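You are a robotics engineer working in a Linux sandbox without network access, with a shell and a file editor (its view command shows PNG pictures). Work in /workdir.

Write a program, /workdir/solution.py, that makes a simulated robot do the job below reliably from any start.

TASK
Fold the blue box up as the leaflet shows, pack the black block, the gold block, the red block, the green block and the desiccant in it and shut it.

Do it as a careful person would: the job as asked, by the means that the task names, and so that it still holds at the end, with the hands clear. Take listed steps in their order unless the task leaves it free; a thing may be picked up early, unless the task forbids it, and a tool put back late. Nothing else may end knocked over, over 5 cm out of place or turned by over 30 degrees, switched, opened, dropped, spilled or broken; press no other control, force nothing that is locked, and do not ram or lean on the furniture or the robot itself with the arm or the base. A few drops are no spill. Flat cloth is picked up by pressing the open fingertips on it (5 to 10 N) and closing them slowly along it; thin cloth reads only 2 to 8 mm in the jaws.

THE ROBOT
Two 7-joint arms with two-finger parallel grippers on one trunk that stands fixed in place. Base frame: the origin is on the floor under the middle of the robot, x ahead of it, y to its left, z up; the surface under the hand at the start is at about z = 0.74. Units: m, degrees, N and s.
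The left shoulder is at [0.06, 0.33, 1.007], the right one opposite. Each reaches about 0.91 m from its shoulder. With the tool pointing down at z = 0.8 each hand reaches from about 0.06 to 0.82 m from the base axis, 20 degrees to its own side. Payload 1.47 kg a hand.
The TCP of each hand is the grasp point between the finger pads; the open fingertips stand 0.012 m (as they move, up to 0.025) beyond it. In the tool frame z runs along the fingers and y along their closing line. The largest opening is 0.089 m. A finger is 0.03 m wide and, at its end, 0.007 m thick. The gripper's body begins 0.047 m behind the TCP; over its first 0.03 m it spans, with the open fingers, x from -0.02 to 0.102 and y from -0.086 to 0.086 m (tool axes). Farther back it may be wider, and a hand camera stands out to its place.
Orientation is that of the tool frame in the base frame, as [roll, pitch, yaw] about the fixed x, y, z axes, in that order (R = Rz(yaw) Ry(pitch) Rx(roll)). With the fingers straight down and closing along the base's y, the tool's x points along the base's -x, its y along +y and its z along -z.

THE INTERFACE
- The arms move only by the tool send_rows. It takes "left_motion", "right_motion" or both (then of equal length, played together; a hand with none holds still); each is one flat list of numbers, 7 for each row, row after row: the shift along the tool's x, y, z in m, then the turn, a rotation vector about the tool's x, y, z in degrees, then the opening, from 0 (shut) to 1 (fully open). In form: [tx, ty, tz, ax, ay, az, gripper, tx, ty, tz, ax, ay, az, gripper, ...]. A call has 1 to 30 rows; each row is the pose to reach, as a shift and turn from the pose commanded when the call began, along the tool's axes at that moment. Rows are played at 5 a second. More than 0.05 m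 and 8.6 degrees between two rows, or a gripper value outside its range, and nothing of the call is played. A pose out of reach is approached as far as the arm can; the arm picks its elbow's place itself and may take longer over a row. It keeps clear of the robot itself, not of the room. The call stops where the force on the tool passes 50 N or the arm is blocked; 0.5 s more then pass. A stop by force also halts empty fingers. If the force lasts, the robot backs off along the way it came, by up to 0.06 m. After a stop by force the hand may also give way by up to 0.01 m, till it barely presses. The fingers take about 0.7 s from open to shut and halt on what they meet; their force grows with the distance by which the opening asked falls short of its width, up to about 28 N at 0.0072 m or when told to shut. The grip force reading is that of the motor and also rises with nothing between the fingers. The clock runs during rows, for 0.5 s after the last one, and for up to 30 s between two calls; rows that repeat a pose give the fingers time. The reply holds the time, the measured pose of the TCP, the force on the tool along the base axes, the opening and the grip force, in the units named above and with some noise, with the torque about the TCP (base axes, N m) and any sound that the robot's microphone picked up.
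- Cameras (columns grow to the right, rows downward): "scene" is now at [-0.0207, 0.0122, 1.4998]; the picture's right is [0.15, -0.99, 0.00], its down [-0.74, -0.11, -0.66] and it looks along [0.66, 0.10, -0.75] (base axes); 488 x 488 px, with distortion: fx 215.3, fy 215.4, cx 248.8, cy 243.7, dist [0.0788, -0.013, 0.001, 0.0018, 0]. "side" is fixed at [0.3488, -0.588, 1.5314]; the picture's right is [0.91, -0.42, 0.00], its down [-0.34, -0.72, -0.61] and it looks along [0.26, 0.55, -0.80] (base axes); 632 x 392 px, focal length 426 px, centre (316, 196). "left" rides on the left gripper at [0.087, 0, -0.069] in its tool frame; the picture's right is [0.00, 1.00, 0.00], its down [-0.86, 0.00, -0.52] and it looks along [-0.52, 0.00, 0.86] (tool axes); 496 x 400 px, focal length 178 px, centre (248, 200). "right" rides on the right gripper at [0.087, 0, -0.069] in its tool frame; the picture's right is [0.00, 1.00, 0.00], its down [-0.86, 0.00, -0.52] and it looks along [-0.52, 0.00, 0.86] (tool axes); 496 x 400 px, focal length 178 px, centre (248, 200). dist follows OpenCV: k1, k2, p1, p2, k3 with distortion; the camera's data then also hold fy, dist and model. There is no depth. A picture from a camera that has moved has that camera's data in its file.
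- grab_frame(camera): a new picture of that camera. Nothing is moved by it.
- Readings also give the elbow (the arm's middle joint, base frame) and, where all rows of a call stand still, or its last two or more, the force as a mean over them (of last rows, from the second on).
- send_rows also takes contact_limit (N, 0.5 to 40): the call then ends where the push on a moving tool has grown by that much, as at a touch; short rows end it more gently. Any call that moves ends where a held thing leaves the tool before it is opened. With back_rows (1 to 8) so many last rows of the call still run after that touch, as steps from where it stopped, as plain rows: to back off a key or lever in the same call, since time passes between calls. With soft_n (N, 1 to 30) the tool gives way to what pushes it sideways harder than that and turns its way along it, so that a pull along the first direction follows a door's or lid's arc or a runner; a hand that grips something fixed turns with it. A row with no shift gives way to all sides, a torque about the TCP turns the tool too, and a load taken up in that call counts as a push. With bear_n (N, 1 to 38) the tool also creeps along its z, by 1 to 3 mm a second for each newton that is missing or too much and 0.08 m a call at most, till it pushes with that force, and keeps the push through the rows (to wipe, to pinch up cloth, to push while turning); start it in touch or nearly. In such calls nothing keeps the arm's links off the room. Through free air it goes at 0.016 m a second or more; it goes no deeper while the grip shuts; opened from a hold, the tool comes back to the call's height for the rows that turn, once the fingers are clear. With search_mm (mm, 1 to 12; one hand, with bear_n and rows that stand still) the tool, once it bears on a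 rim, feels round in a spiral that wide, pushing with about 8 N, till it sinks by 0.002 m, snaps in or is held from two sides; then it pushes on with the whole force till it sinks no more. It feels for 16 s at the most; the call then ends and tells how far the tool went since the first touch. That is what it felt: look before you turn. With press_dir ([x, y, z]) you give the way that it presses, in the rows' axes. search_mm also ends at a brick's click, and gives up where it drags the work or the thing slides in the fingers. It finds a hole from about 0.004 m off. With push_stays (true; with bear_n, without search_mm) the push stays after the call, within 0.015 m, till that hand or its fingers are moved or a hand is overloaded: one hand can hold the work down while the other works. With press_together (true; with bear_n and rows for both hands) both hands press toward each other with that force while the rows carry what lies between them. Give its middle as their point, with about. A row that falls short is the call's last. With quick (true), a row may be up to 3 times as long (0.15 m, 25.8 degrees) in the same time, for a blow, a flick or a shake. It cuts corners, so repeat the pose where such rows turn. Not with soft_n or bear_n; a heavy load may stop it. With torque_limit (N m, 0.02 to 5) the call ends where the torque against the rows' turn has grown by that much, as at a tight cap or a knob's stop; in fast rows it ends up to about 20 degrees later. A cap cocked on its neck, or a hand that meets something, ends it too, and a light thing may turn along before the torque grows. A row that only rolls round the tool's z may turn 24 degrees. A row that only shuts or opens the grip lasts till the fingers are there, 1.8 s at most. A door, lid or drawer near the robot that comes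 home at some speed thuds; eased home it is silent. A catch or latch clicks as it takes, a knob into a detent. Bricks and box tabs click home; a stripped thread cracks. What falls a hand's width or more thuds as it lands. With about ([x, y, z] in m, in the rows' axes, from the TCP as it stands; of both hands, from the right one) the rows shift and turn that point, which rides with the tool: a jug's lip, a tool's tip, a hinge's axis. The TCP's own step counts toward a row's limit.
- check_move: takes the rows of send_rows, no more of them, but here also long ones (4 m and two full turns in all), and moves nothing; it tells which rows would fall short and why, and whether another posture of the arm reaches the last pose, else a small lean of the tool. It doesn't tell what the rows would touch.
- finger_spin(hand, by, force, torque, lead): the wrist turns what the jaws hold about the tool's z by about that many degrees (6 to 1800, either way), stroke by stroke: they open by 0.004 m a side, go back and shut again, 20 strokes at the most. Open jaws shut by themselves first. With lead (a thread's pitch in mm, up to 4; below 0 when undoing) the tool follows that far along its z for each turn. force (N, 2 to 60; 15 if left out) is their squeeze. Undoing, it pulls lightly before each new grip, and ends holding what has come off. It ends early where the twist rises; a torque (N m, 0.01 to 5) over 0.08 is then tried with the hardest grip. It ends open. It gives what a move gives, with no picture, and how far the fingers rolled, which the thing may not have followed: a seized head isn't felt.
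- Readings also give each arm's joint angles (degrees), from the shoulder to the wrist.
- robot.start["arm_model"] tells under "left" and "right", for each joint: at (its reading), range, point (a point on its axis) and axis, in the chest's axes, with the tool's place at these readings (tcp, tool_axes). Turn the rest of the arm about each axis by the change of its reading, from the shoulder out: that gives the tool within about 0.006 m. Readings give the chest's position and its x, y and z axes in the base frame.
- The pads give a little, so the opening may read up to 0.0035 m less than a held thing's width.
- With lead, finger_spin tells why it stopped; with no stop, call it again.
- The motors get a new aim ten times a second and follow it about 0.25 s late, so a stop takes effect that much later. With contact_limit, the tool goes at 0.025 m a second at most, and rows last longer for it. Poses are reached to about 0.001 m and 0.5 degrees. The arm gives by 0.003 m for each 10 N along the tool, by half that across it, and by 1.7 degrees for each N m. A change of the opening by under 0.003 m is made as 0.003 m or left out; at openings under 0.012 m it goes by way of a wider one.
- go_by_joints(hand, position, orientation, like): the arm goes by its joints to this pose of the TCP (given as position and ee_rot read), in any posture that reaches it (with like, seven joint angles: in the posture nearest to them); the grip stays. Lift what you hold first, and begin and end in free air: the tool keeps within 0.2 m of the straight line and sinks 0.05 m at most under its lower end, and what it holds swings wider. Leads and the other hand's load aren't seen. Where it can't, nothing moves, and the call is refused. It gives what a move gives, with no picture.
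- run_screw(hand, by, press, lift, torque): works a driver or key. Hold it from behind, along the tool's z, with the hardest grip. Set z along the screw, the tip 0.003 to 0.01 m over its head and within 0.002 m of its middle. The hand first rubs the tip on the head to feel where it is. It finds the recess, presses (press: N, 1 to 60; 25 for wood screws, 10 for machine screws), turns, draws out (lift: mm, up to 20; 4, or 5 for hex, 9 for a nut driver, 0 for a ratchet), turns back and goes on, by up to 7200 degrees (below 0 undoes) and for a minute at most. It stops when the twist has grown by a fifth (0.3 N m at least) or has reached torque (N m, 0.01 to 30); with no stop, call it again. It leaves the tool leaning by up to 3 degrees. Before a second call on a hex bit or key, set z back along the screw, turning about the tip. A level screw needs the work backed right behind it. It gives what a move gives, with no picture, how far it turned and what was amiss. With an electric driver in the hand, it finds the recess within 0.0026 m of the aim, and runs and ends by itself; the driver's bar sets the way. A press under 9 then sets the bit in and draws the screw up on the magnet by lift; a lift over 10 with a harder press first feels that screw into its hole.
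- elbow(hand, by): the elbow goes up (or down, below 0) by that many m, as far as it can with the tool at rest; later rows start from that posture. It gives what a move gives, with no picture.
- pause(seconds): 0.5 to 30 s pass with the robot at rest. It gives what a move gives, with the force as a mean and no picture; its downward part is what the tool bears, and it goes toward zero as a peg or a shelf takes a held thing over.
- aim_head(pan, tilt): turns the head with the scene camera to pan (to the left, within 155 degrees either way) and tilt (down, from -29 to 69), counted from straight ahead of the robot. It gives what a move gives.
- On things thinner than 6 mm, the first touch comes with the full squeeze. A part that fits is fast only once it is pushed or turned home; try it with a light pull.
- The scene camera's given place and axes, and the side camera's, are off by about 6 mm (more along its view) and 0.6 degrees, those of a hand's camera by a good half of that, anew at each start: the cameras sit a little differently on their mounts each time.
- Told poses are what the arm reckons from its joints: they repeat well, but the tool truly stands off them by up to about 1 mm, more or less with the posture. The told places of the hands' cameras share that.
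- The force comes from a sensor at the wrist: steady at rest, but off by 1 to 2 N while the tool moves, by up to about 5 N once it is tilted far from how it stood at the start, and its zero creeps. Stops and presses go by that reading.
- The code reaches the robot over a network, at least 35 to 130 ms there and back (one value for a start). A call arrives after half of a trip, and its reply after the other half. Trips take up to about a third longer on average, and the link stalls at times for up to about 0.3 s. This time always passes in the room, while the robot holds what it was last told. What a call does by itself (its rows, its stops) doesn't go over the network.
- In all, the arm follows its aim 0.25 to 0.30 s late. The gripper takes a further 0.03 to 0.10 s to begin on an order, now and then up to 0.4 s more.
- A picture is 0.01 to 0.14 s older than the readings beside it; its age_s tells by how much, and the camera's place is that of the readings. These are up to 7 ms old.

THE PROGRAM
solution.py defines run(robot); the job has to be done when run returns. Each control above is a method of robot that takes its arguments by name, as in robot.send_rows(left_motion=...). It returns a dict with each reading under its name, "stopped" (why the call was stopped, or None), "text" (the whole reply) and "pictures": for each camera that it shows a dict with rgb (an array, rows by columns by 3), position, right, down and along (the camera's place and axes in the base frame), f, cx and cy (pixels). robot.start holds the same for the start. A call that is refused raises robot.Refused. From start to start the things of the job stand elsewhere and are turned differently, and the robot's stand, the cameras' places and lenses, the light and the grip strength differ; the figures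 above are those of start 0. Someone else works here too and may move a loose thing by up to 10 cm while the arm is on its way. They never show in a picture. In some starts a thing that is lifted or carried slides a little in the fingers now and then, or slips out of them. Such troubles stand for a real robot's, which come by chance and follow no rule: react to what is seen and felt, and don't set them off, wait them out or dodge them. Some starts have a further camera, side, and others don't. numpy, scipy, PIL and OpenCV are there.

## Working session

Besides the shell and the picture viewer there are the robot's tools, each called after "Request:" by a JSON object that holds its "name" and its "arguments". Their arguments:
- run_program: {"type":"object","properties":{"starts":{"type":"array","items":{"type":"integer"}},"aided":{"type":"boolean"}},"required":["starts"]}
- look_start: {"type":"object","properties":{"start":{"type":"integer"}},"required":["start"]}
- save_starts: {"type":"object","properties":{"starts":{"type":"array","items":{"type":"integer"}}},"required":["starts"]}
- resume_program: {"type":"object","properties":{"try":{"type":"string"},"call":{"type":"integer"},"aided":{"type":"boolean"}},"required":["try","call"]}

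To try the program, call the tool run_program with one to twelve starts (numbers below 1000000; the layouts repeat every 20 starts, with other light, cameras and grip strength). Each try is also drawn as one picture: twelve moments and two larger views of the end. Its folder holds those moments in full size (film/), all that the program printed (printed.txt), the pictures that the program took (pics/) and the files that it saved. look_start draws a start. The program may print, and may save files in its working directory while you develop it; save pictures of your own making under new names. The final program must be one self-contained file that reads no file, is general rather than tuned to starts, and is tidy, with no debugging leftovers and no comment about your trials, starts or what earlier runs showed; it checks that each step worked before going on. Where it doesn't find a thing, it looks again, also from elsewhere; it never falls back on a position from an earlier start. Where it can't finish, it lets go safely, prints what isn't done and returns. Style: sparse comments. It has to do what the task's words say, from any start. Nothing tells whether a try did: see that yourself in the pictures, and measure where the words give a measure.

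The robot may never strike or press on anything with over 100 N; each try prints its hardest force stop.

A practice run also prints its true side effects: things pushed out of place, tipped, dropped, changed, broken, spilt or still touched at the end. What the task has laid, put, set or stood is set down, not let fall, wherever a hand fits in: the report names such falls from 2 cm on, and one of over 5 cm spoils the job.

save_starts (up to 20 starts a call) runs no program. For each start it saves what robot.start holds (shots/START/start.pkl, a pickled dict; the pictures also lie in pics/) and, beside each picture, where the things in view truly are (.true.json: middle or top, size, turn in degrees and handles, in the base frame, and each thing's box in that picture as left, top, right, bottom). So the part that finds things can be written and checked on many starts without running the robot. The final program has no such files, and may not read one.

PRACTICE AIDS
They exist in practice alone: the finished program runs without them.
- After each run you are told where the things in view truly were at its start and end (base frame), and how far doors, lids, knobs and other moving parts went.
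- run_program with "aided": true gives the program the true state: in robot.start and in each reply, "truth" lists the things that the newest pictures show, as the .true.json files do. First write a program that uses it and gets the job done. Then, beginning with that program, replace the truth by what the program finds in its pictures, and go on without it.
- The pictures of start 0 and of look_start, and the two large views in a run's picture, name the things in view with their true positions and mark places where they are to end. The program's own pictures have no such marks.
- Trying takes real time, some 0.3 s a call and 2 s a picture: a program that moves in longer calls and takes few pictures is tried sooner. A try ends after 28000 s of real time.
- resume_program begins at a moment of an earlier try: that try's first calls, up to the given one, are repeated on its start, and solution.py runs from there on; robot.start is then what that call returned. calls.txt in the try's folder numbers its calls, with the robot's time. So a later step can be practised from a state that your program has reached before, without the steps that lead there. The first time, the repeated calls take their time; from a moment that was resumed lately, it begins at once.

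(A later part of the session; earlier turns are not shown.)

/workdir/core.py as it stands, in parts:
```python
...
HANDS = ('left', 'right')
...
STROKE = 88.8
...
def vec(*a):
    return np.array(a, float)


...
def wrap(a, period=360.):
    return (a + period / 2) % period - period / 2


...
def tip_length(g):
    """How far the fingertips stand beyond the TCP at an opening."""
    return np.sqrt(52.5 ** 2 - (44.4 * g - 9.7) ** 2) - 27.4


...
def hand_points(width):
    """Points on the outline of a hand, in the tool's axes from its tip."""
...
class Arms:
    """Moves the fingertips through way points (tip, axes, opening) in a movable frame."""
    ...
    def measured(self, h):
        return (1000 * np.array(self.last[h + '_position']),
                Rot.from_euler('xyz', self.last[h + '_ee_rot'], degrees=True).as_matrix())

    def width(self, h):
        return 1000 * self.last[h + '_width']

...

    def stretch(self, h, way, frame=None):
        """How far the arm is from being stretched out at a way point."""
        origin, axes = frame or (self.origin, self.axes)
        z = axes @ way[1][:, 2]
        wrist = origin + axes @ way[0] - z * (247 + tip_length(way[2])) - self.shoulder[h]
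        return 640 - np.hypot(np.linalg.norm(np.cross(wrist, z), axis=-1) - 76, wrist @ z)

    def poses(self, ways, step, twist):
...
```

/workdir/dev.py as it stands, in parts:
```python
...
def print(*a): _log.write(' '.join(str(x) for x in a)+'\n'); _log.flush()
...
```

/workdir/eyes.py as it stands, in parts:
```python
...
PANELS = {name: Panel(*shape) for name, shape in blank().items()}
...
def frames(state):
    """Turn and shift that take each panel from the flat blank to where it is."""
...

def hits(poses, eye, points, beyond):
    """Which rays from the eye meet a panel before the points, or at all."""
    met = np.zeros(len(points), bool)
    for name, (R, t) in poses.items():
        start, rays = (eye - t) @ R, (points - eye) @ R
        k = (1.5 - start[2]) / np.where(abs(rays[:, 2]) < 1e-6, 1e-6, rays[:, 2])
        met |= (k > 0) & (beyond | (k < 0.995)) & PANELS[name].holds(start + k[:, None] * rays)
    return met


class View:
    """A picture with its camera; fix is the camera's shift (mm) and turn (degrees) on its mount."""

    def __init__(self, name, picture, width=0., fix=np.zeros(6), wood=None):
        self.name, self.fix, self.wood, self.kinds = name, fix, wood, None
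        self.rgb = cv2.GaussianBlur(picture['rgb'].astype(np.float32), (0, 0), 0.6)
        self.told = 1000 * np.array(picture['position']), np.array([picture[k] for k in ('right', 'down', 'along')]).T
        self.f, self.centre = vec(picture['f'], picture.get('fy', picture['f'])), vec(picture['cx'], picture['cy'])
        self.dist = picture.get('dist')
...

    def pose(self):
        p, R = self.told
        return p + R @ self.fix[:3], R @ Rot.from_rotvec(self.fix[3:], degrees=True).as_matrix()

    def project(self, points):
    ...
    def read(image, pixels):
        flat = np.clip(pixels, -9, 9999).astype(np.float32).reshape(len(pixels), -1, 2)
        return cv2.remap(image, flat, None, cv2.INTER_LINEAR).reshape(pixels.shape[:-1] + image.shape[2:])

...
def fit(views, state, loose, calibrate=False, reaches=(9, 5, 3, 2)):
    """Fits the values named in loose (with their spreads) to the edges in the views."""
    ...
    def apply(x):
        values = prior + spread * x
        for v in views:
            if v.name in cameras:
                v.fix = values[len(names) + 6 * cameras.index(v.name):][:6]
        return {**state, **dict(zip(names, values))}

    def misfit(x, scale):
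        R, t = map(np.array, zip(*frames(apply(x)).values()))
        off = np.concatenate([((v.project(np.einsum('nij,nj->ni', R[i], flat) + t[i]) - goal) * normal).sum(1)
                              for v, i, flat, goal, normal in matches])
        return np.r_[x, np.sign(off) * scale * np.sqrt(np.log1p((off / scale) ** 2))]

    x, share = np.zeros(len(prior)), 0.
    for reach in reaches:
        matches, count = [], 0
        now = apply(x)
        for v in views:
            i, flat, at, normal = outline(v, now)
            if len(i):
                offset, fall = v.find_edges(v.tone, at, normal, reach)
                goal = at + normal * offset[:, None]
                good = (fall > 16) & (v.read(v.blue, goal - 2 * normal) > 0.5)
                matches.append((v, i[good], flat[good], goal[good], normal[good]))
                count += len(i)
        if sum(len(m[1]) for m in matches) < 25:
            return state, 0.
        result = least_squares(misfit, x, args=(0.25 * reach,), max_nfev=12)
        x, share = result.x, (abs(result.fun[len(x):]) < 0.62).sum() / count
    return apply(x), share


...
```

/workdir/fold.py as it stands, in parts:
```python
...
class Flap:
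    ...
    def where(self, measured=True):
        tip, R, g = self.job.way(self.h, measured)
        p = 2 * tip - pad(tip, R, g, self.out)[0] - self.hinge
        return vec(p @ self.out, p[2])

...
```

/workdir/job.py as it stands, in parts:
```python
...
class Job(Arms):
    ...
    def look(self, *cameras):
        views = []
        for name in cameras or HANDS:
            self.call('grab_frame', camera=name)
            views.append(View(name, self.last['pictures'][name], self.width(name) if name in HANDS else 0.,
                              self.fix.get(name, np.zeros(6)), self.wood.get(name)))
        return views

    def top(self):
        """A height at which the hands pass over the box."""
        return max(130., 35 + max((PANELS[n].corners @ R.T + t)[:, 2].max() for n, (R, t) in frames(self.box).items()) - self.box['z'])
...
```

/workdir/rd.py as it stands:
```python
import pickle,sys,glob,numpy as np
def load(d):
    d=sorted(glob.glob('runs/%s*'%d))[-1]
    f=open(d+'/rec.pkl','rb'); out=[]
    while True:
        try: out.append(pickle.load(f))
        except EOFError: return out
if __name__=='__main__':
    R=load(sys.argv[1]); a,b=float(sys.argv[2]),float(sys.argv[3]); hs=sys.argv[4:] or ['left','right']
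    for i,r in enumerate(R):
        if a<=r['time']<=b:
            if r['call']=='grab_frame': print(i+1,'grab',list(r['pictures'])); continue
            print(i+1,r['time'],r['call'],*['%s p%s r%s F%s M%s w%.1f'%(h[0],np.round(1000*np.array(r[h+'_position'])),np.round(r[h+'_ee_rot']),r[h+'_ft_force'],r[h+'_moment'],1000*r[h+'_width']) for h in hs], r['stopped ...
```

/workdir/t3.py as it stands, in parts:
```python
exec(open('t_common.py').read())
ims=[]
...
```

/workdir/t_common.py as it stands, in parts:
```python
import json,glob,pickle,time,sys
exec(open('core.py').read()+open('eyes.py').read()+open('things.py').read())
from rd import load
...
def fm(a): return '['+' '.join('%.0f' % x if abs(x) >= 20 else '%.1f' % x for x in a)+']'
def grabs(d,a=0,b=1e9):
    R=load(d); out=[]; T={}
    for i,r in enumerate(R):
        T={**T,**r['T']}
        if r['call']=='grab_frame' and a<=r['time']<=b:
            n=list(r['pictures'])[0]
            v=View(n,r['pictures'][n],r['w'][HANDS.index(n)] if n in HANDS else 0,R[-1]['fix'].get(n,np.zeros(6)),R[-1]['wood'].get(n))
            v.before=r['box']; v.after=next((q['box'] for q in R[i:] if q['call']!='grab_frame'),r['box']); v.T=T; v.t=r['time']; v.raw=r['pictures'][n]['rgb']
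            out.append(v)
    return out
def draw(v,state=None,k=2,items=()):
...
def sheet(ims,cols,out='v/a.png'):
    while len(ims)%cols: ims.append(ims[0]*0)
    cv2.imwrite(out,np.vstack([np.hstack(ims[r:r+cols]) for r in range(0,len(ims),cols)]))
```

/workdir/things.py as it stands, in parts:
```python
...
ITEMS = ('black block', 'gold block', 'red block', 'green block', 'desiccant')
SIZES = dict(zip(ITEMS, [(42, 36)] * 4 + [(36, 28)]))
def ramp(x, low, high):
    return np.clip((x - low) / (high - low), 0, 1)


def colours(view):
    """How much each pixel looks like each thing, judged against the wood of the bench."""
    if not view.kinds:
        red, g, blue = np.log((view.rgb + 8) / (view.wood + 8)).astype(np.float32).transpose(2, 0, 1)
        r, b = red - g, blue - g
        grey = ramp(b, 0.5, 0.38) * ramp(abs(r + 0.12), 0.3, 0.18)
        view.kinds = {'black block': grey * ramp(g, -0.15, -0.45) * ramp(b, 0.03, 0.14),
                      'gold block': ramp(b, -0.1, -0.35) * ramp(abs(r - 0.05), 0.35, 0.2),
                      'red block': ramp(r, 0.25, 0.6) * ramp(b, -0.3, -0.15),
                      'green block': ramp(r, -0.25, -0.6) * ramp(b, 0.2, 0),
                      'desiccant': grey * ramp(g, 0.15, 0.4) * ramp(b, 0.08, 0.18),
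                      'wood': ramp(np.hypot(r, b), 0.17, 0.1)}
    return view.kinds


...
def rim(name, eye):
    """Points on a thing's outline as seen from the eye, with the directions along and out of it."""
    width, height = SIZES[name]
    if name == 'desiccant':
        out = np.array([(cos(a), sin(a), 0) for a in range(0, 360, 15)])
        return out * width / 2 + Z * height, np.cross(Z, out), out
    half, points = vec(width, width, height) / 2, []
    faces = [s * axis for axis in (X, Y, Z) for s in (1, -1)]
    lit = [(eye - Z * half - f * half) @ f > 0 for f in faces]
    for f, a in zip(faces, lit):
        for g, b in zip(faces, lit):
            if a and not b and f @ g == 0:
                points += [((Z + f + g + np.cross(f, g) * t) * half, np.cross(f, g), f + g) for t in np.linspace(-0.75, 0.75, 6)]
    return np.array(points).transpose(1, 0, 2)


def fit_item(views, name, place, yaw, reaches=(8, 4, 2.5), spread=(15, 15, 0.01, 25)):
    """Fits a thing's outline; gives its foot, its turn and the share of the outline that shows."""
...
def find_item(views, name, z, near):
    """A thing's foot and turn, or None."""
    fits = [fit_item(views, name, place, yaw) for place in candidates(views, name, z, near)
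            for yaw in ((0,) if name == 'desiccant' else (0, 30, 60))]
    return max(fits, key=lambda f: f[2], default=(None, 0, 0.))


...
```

View /workdir/v/a.png

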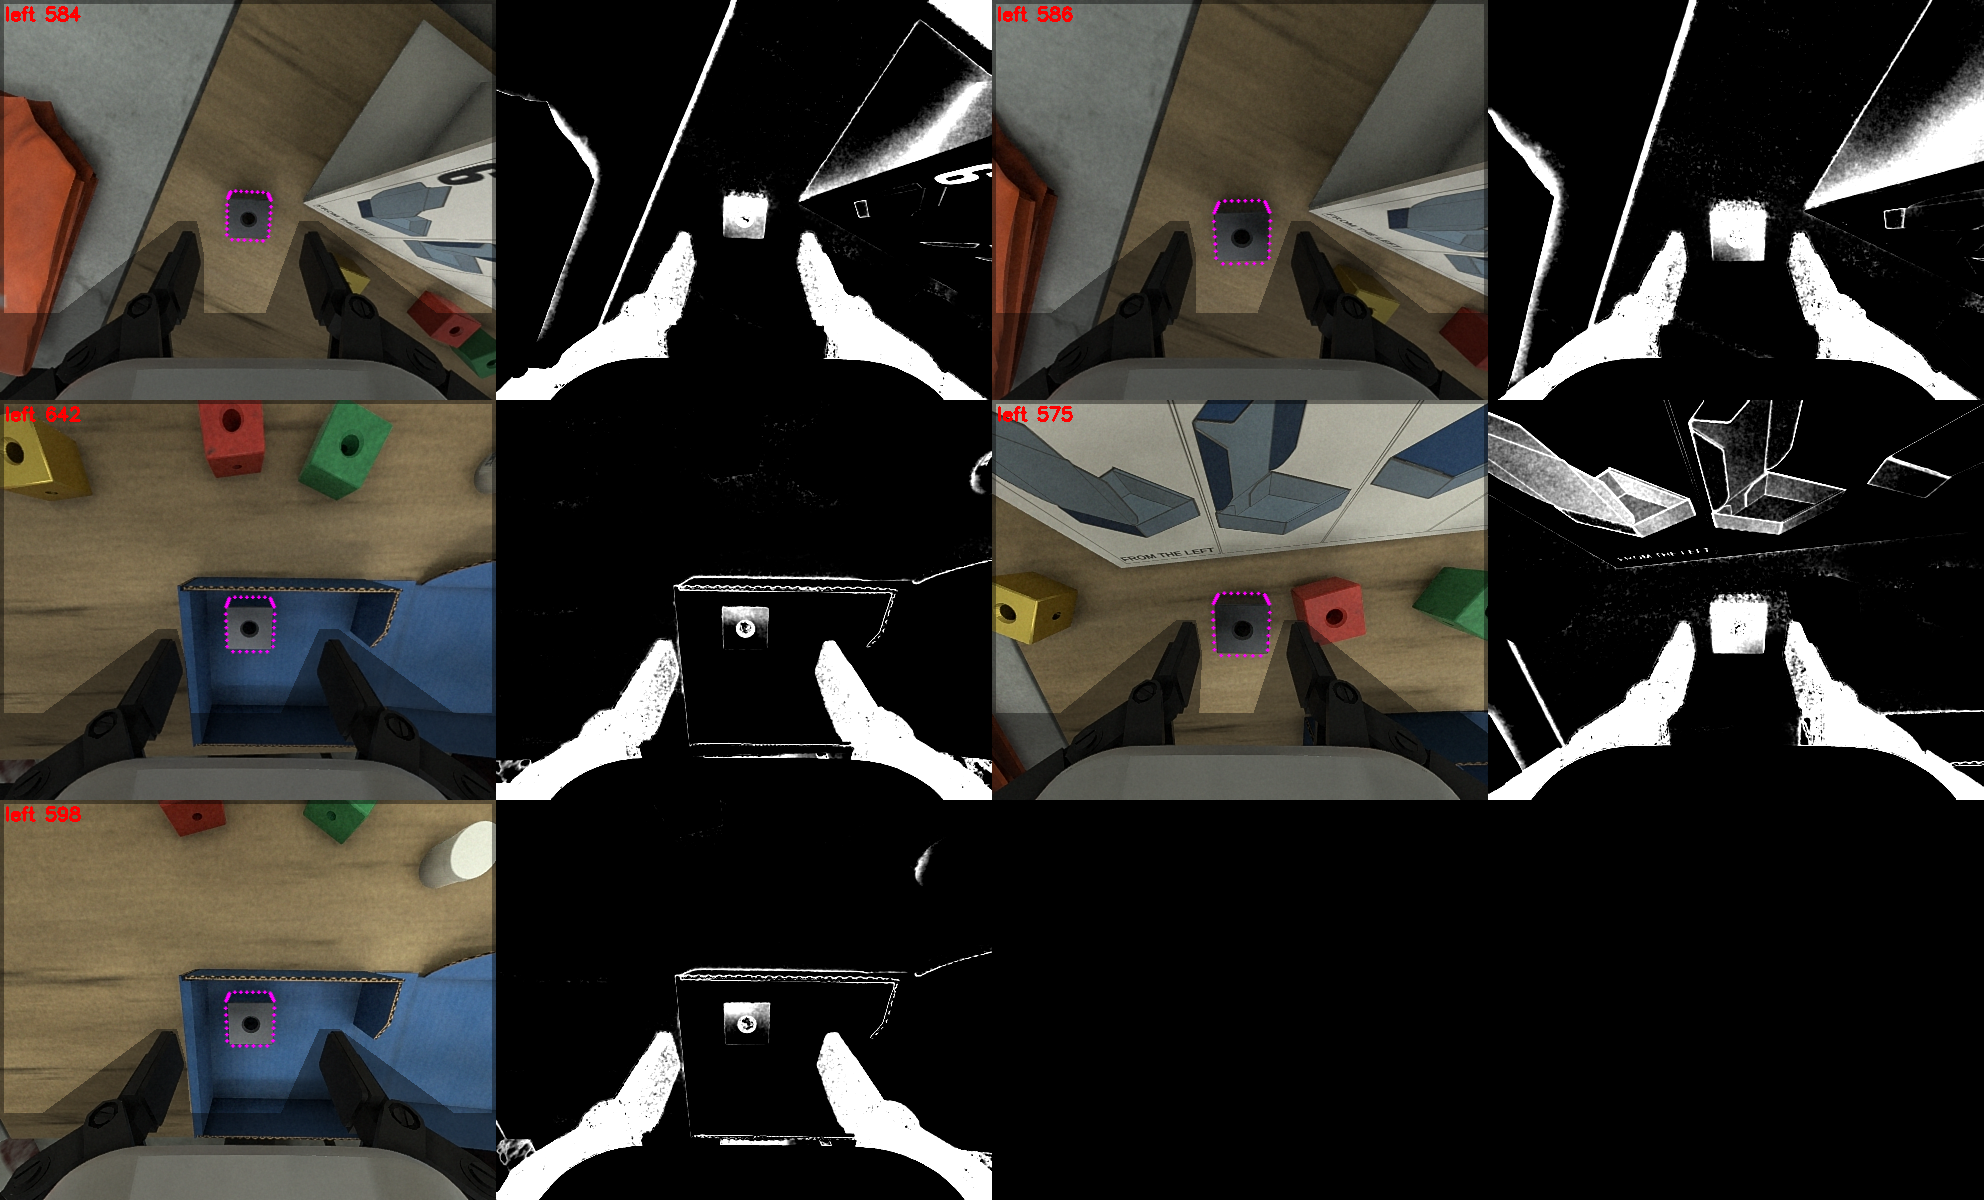

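```bash
cd /workdir && python3 - <<'E'
s=open('eyes.py').read()
a=s.index("def hits("); b=s.index("class View")
s=s[:a]+'''def hits(poses, eye, points, beyond):
    """Which rays from the eye pass through a panel before the points, or at all."""
    met = np.zeros(len(points), bool)
    for name, (R, t) in poses.items():
        normals, limits = np.r_[PANELS[name].normals, [Z, -Z]], np.r_[PANELS[name].limits, 3, 0]
        rate = (points - eye) @ R @ normals.T + 1e-9
        k = (limits - normals @ ((eye - t) @ R)) / rate
        enter, leave = np.where(rate < 0, k, 0).max(1), np.where(rate > 0, k, np.inf).min(1)
        met |= (enter < leave) & (beyond | ((1 - enter) * np.linalg.norm(points - eye, axis=1) > 4))
    return met


'''+s[b:]
s=s.replace('''    def pose(self):
        p, R = self.told''','''    def hide(self, points):
        """Leaves out the part of the picture that a convex body covers."""
        p, R = self.pose()
        points = points[(points - p) @ R[:, 2] > 15]
        if len(points) > 2:
            cv2.fillConvexPoly(self.free, cv2.convexHull(np.int32(self.project(points))), 0)

    def pose(self):
        p, R = self.told''')
s=s.replace('''        x, share = result.x, (abs(result.fun[len(x):]) < 0.62).sum() / count
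    return apply(x), share''','''        x = result.x
    close = np.concatenate([abs(off) < np.maximum(0.9, 1.3 * v.f[0] / np.linalg.norm(p - v.told[0], axis=1)) for v, p, off in offsets(x)])
    return apply(x), close.sum() / count''')
s=s.replace('''    def misfit(x, scale):
        R, t = map(np.array, zip(*frames(apply(x)).values()))
        off = np.concatenate([((v.project(np.einsum('nij,nj->ni', R[i], flat) + t[i]) - goal) * normal).sum(1)
                              for v, i, flat, goal, normal in matches])
        return''','''    def offsets(x):
        R, t = map(np.array, zip(*frames(apply(x)).values()))
        for v, i, flat, goal, normal in matches:
            points = np.einsum('nij,nj->ni', R[i], flat) + t[i]
            yield v, points, ((v.project(points) - goal) * normal).sum(1)

    def misfit(x, scale):
        off = np.concatenate([part[2] for part in offsets(x)])
        return''')
s=s.replace("    x, share = np.zeros(len(prior)), 0.\n    for reach in reaches:\n        matches, count = [], 0","    x = np.zeros(len(prior))\n    for reach in reaches:\n        matches, count = [], 0")
open('eyes.py','w').write(s)

s=open('core.py').read()
s=s.replace('''    def stretch(self, h, way, frame=None):''','''    def bodies(self, h):
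        """A hand's fingers, body and camera and its forearm, as clouds of points in the base frame."""
        p, R = self.measured(h)
        shape = hand_points(self.width(h) + 4)
        points = (shape * (1.15, 1.15, 1) + Z * tip_length(self.width(h) / STROKE)) @ R.T + p
        wrist, ball = p - 247 * R[:, 2], 55 * np.r_[np.eye(3), -np.eye(3)]
        arm = [c + ball for c in np.linspace(wrist, 1000 * np.array(self.last[h + '_elbow']), 6)]
        return [points[shape[:, 2] > -62], points[(shape[:, 2] <= -60) & (shape[:, 0] < 50)], points[shape[:, 0] > 40], np.vstack(arm)]

    def stretch(self, h, way, frame=None):''')
open('core.py','w').write(s)

s=open('job.py').read()
s=s.replace('''self.fix.get(name, np.zeros(6)), self.wood.get(name)))
''','''self.fix.get(name, np.zeros(6)), self.wood.get(name)))
            for h in set(HANDS) - {name}:
                for body in self.bodies(h):
                    views[-1].hide(body)
''')
open('job.py','w').write(s)

s=open('things.py').read()
s=s.replace("'black block': grey * ramp(g, -0.15, -0.45) * ramp(b, 0.03, 0.14),","'black block': grey * ramp(g, 0.3, 0.1) * ramp(b, 0.13, 0.23),")
s=s.replace('''    lit = [(eye - Z * half - f * half) @ f > 0 for f in faces]''','''    lit = [f[2] > 0 if name == 'black block' else (eye - Z * half - f * half) @ f > 0 for f in faces]''')
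open('things.py','w').write(s)

s=open('t_common.py').read()
s=s.replace("        T={**T,**r['T']}\n","        T={**T,**r['T']}\n        if r['call']!='grab_frame': A.last=r\n")
s=s.replace("R=load(d); out=[]; T={}","R=load(d); out=[]; T={}; A=Arms.__new__(Arms)")
s=s.replace("            out.append(v)","            for h in set(HANDS)-{n}:\n                for body in A.bodies(h): v.hide(body)\n            v.fresh=r['T']; out.append(v)")
open('t_common.py','w').write(s)
E
cat > t5.py <<'E'
from t_common import *
for d in sys.argv[1:]:
    vs=grabs(d)[6:]; out=[]
    i=0
    while i<len(vs)-1:
        if vs[i].t!=vs[i+1].t: i+=1; continue
        pair=vs[i:i+2]; i+=2
        box=dict(pair[1].after); T={**pair[0].fresh,**pair[1].fresh}
        if 'blue box' not in T: continue
        loose={**dict(x=10,y=10,yaw=3),**{n:3 for n in PANELS if box[n]!=0}}
        b=fit(pair,box,dict(x=10,y=10,yaw=3),reaches=(12,6,3))[0]
        b,share=fit(pair,b,loose,reaches=(6,3,2)); t=T['blue box']
        bad=['%s=%.0f/%.0f'%(''.join(w[0] for w in n.split()),b[n],T[n]['now']) for n in PANELS if n in T and abs(b[n]-T[n]['now'])>3.5]
        out.append('%.0f %.2f %s %s'%(pair[0].t,share,fm([b['x']-1000*t['centre'][0],b['y']-1000*t['centre'][1],wrap(b['yaw']-t['yaw']+180)]),' '.join(bad)))
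    print(d,' | '.join(out))
E
python3 t5.py 057_start5 057_start6 057_start0
cat > t6.py <<'E'
from t_common import *
for d in sys.argv[1:]:
    vs=grabs(d); T=vs[5].T
    def err(n,f,T): return '%s %.2f %s'%(n[:3],f[2],'' if f[0] is None else fm([*(f[0][:2]-1000*vec(*T[n]['centre'][:2])),wrap(f[1]-T[n]['yaw'],90)*(n!='desiccant')]))
    print(d,*[err(n,find_item(vs[:6],n,740,vec(vs[5].after['x'],vs[5].after['y'],740)),T) for n in ITEMS])
    for v in vs[6:]:
        if v.before['flap']>70:
            out=[]
            for n in ITEMS:
                if n in v.fresh:
                    p=1000*vec(*v.T[n]['centre'])-Z*SIZES[n][1]/2
                    if np.linalg.norm(p-v.told[0])<230: out.append(err(n,fit_item([v],n,p+vec(3,-2,0),v.T[n]['yaw']+5),v.T))
            if out: print('  ',v.t,*out)
E
python3 t6.py 057_start5 057_start6 057_start0
```

```text
057_start5 39 0.76 [-0.8 -0.7 0.4]  | 49 0.69 [0.9 1.9 -0.1] 
057_start6 36 0.76 [1.7 -1.4 -0.1]  | 46 0.68 [2.0 -0.9 -0.2]  | 96 0.86 [1.2 -1.0 -0.5]  | 101 0.69 [0.9 -0.5 -0.3]  | 113 0.86 [0.8 -0.3 -0.2]  | 123 0.82 [1.0 -0.8 -0.1]  | 133 0.86 [0.9 -1.4 -0.1]  | 182 0.83 [0.6 -0.8 -0.6]  | 191 0.84 [0.2 -0.8 -0.5]  | 197 0.73 [0.7 -0.7 -0.4]  | 232 0.87 [0.3 -0.2 -0.1] nfe=86/81 | 235 0.76 [0.3 -0.4 -0.2]  | 245 0.86 [0.9 -0.7 -0.1]  | 278 0.77 [1.1 -1.0 -0.1] nfe=86/81 nbe=96/92 | 288 0.82 [0.8 -0.5 -0.1] nbe=97/92 | 297 0.81 [1.0 0.4 -0.1] nbe=98/92 | 371 0.76 [1.3 -0.4 -0.5]  | 375 0.72 [1.2 0.2 -0.5]  | 384 0.86 [0.1 0.2 -0.4]  | 406 0.84 [0.1 0.1 -0.4]  | 438 0.75 [0.4 -0.1 -0.4]  | 448 0.77 [-0.3 0.4 -0.3] fs=86/90 | 458 0.72 [-0.3 0.0 -0.5] ffe=83/90 | 486 0.77 [0.5 -0.7 0.3]  | 494 0.85 [1.0 -0.6 0.1]  | 505 0.79 [1.4 -0.7 0.3] ffe=84/90 | 533 0.76 [0.4 -0.0 0.3]  | 540 0.83 [1.1 -0.1 -0.0]  | 550 0.77 [0.1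 -0.7 0.1] ffe=86/90 | 577 0.73 [1.3 -1.0 0.4]  | 596 0.72 [1.7 -1.1 0.3] ffe=85/90 | 646 0.72 [1.6 -1.1 0.4] 
057_start0 34 0.79 [0.4 -1.9 0.1]  | 44 0.88 [-0.1 -2.4 0.2]  | 90 0.73 [-0.0 -0.2 -0.2]  | 100 0.82 [-0.2 -1.5 -0.0]  | 114 0.93 [0.5 -0.5 0.1]  | 124 0.92 [0.6 -0.5 0.2]  | 133 0.94 [0.4 -0.3 0.0]  | 182 0.87 [-0.1 -0.9 0.4]  | 191 0.82 [0.9 -0.9 0.7]  | 198 0.85 [-0.0 -1.9 0.4]  | 230 0.89 [-0.4 -0.9 0.0]  | 234 0.82 [-0.4 -0.4 -0.0]  | 244 0.93 [-0.6 0.5 0.3]  | 277 0.86 [-0.3 0.1 0.0]  | 286 0.82 [0.4 -0.1 0.2]  | 295 0.85 [0.2 -0.5 0.1]  | 373 0.79 [0.3 0.1 0.0]  | 377 0.79 [-0.7 -0.9 0.0] wt=95/91 | 387 0.88 [-0.6 -1.0 0.1]  | 409 0.84 [-0.7 -0.6 0.1]  | 441 0.81 [-0.7 -0.1 0.0] f=3/-1 | 447 0.81 [-1.1 -1.5 -0.2] fs=86/90 | 457 0.77 [-0.1 -1.8 -0.0]  | 486 0.84 [-0.5 -0.1 0.3] f=3/-1 | 492 0.84 [-0.4 -1.3 -0.0]  | 500 0.91 [-1.0 -0.7 0.1]  | 528 0.88 [-0.1 0.2 0.0]  | 533 0.85 [0.1 -0.9 -0.2]  | 541 0.83 [-1.7 -0.5 -0.1]  | 567 0.79 [-0.6 0.0 0.1] nw=44/40 | 601 0.79 [-0.7 0.2 0.2] 
057_start5 bla 0.81 [-1.4 -0.2 -0.6] gol 0.81 [-0.5 -1.0 0.3] red 0.92 [0.2 -1.9 -0.8] gre 0.73 [0.9 -0.8 -0.4] des 0.99 [-0.3 -0.8 -0.0]
057_start6 bla 0.64 [-0.8 -1.5 -1.2] gol 0.93 [2.1 -0.0 -0.1] red 0.94 [0.6 0.7 0.2] gre 0.73 [1.1 0.4 0.1] des 0.93 [0.1 -0.2 -0.0]
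   584.4 bla 1.00 [2.3 1.0 -0.2]
   585.8 bla 0.79 [2.1 1.4 0.6]
   590.6 bla 0.96 [2.4 1.4 0.8]
   591.9 bla 0.79 [2.2 2.0 0.3]
   601.5 bla 0.96 [2.1 1.1 1.1]
   602.8 bla 0.79 [2.3 1.1 -0.7]
   609.1 bla 0.96 [2.4 1.1 0.5]
   614.3 bla 1.00 [2.2 1.3 0.4]
   616.4 bla 0.75 [2.1 1.7 0.4]
   642.0 bla 0.71 [2.3 0.1 -0.2] red 1.00 [1.4 0.6 0.1] gre 0.47 [1.3 0.4 -6.1]
057_start0 bla 0.69 [-2.4 -2.1 1.6] gol 0.91 [-0.8 -1.7 -0.2] red 0.94 [-0.4 -0.2 -2.2] gre 0.81 [0.5 -0.1 -1.8] des 0.98 [0.3 -0.3 0.0]
   573.5 bla 1.00 [1.8 -1.2 -0.5] red 0.62 [-0.5 0.8 -0.3]
   574.8 bla 0.83 [2.0 -1.0 -0.4] red 0.67 [-0.4 1.0 -0.3]
   597.9 bla 0.50 [0.2 -1.4 -0.1] red 0.62 [0.4 -0.7 -0.7] gre 0.54 [1.0 0.1 0.2]
```

```bash
cd /workdir && cat > t4.py <<'E'
from t_common import *
ims=[]
for d,a,b,n in (('057_start0',597,598,'black block'),('057_start0',574,575,'red block'),('057_start6',641,643,'green block'),('057_start6',585,586,'black block')):
    v=grabs(d,a,b)[0]; t=v.T[n]; p=vec(*t['centre'])*1000-Z*18
    k=colours(v)[n]; c=np.int32(v.project(p+Z*25)); x0,y0=max(0,c[0]-60),max(0,c[1]-60)
    a=draw(v,None,3,[(n,p,t['yaw'])])[y0*3:y0*3+360,x0*3:x0*3+360]
    ims+=[a,cv2.resize(cv2.cvtColor((k[y0:y0+120,x0:x0+120]*255).astype('u1'),cv2.COLOR_GRAY2BGR),None,fx=3,fy=3)]
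    print(v.wood,[v.rgb[c[1]+dy,c[0]+12].round() for dy in range(-30,31,10)])
sheet(ims,4)
E
python3 t4.py
```

```text
[133.1161   115.290596  81.02632 ] [array([25., 40., 60.], dtype=float32), array([16., 29., 45.], dtype=float32), array([77., 81., 81.], dtype=float32), array([84., 88., 89.], dtype=float32), array([ 95., 100., 101.], dtype=float32), array([101., 105., 107.], dtype=float32), array([ 66.,  95., 129.], dtype=float32)]
[133.1161   115.290596  81.02632 ] [array([93., 37., 27.], dtype=float32), array([157.,  69.,  59.], dtype=float32), array([160.,  70.,  61.], dtype=float32), array([46.,  2.,  2.], dtype=float32), array([104.,  38.,  32.], dtype=float32), array([148.,  60.,  52.], dtype=float32), array([130., 108.,  78.], dtype=float32)]
[119.86865 104.04816  74.69413] [array([ 54., 115.,  70.], dtype=float32), array([ 51., 105.,  66.], dtype=float32), array([13., 45., 22.], dtype=float32), array([16., 50., 24.], dtype=float32), array([ 53., 115.,  70.], dtype=float32), array([ 58., 118.,  75.], dtype=float32), array([ 53., 110.,  68.], dtype=float32)]
[119.86865 104.04816  74.69413] [array([26., 24., 17.], dtype=float32), array([33., 34., 35.], dtype=float32), array([30., 31., 33.], dtype=float32), array([35., 39., 40.], dtype=float32), array([57., 61., 63.], dtype=float32), array([65., 68., 70.], dtype=float32), array([108.,  95.,  74.], dtype=float32)]
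```

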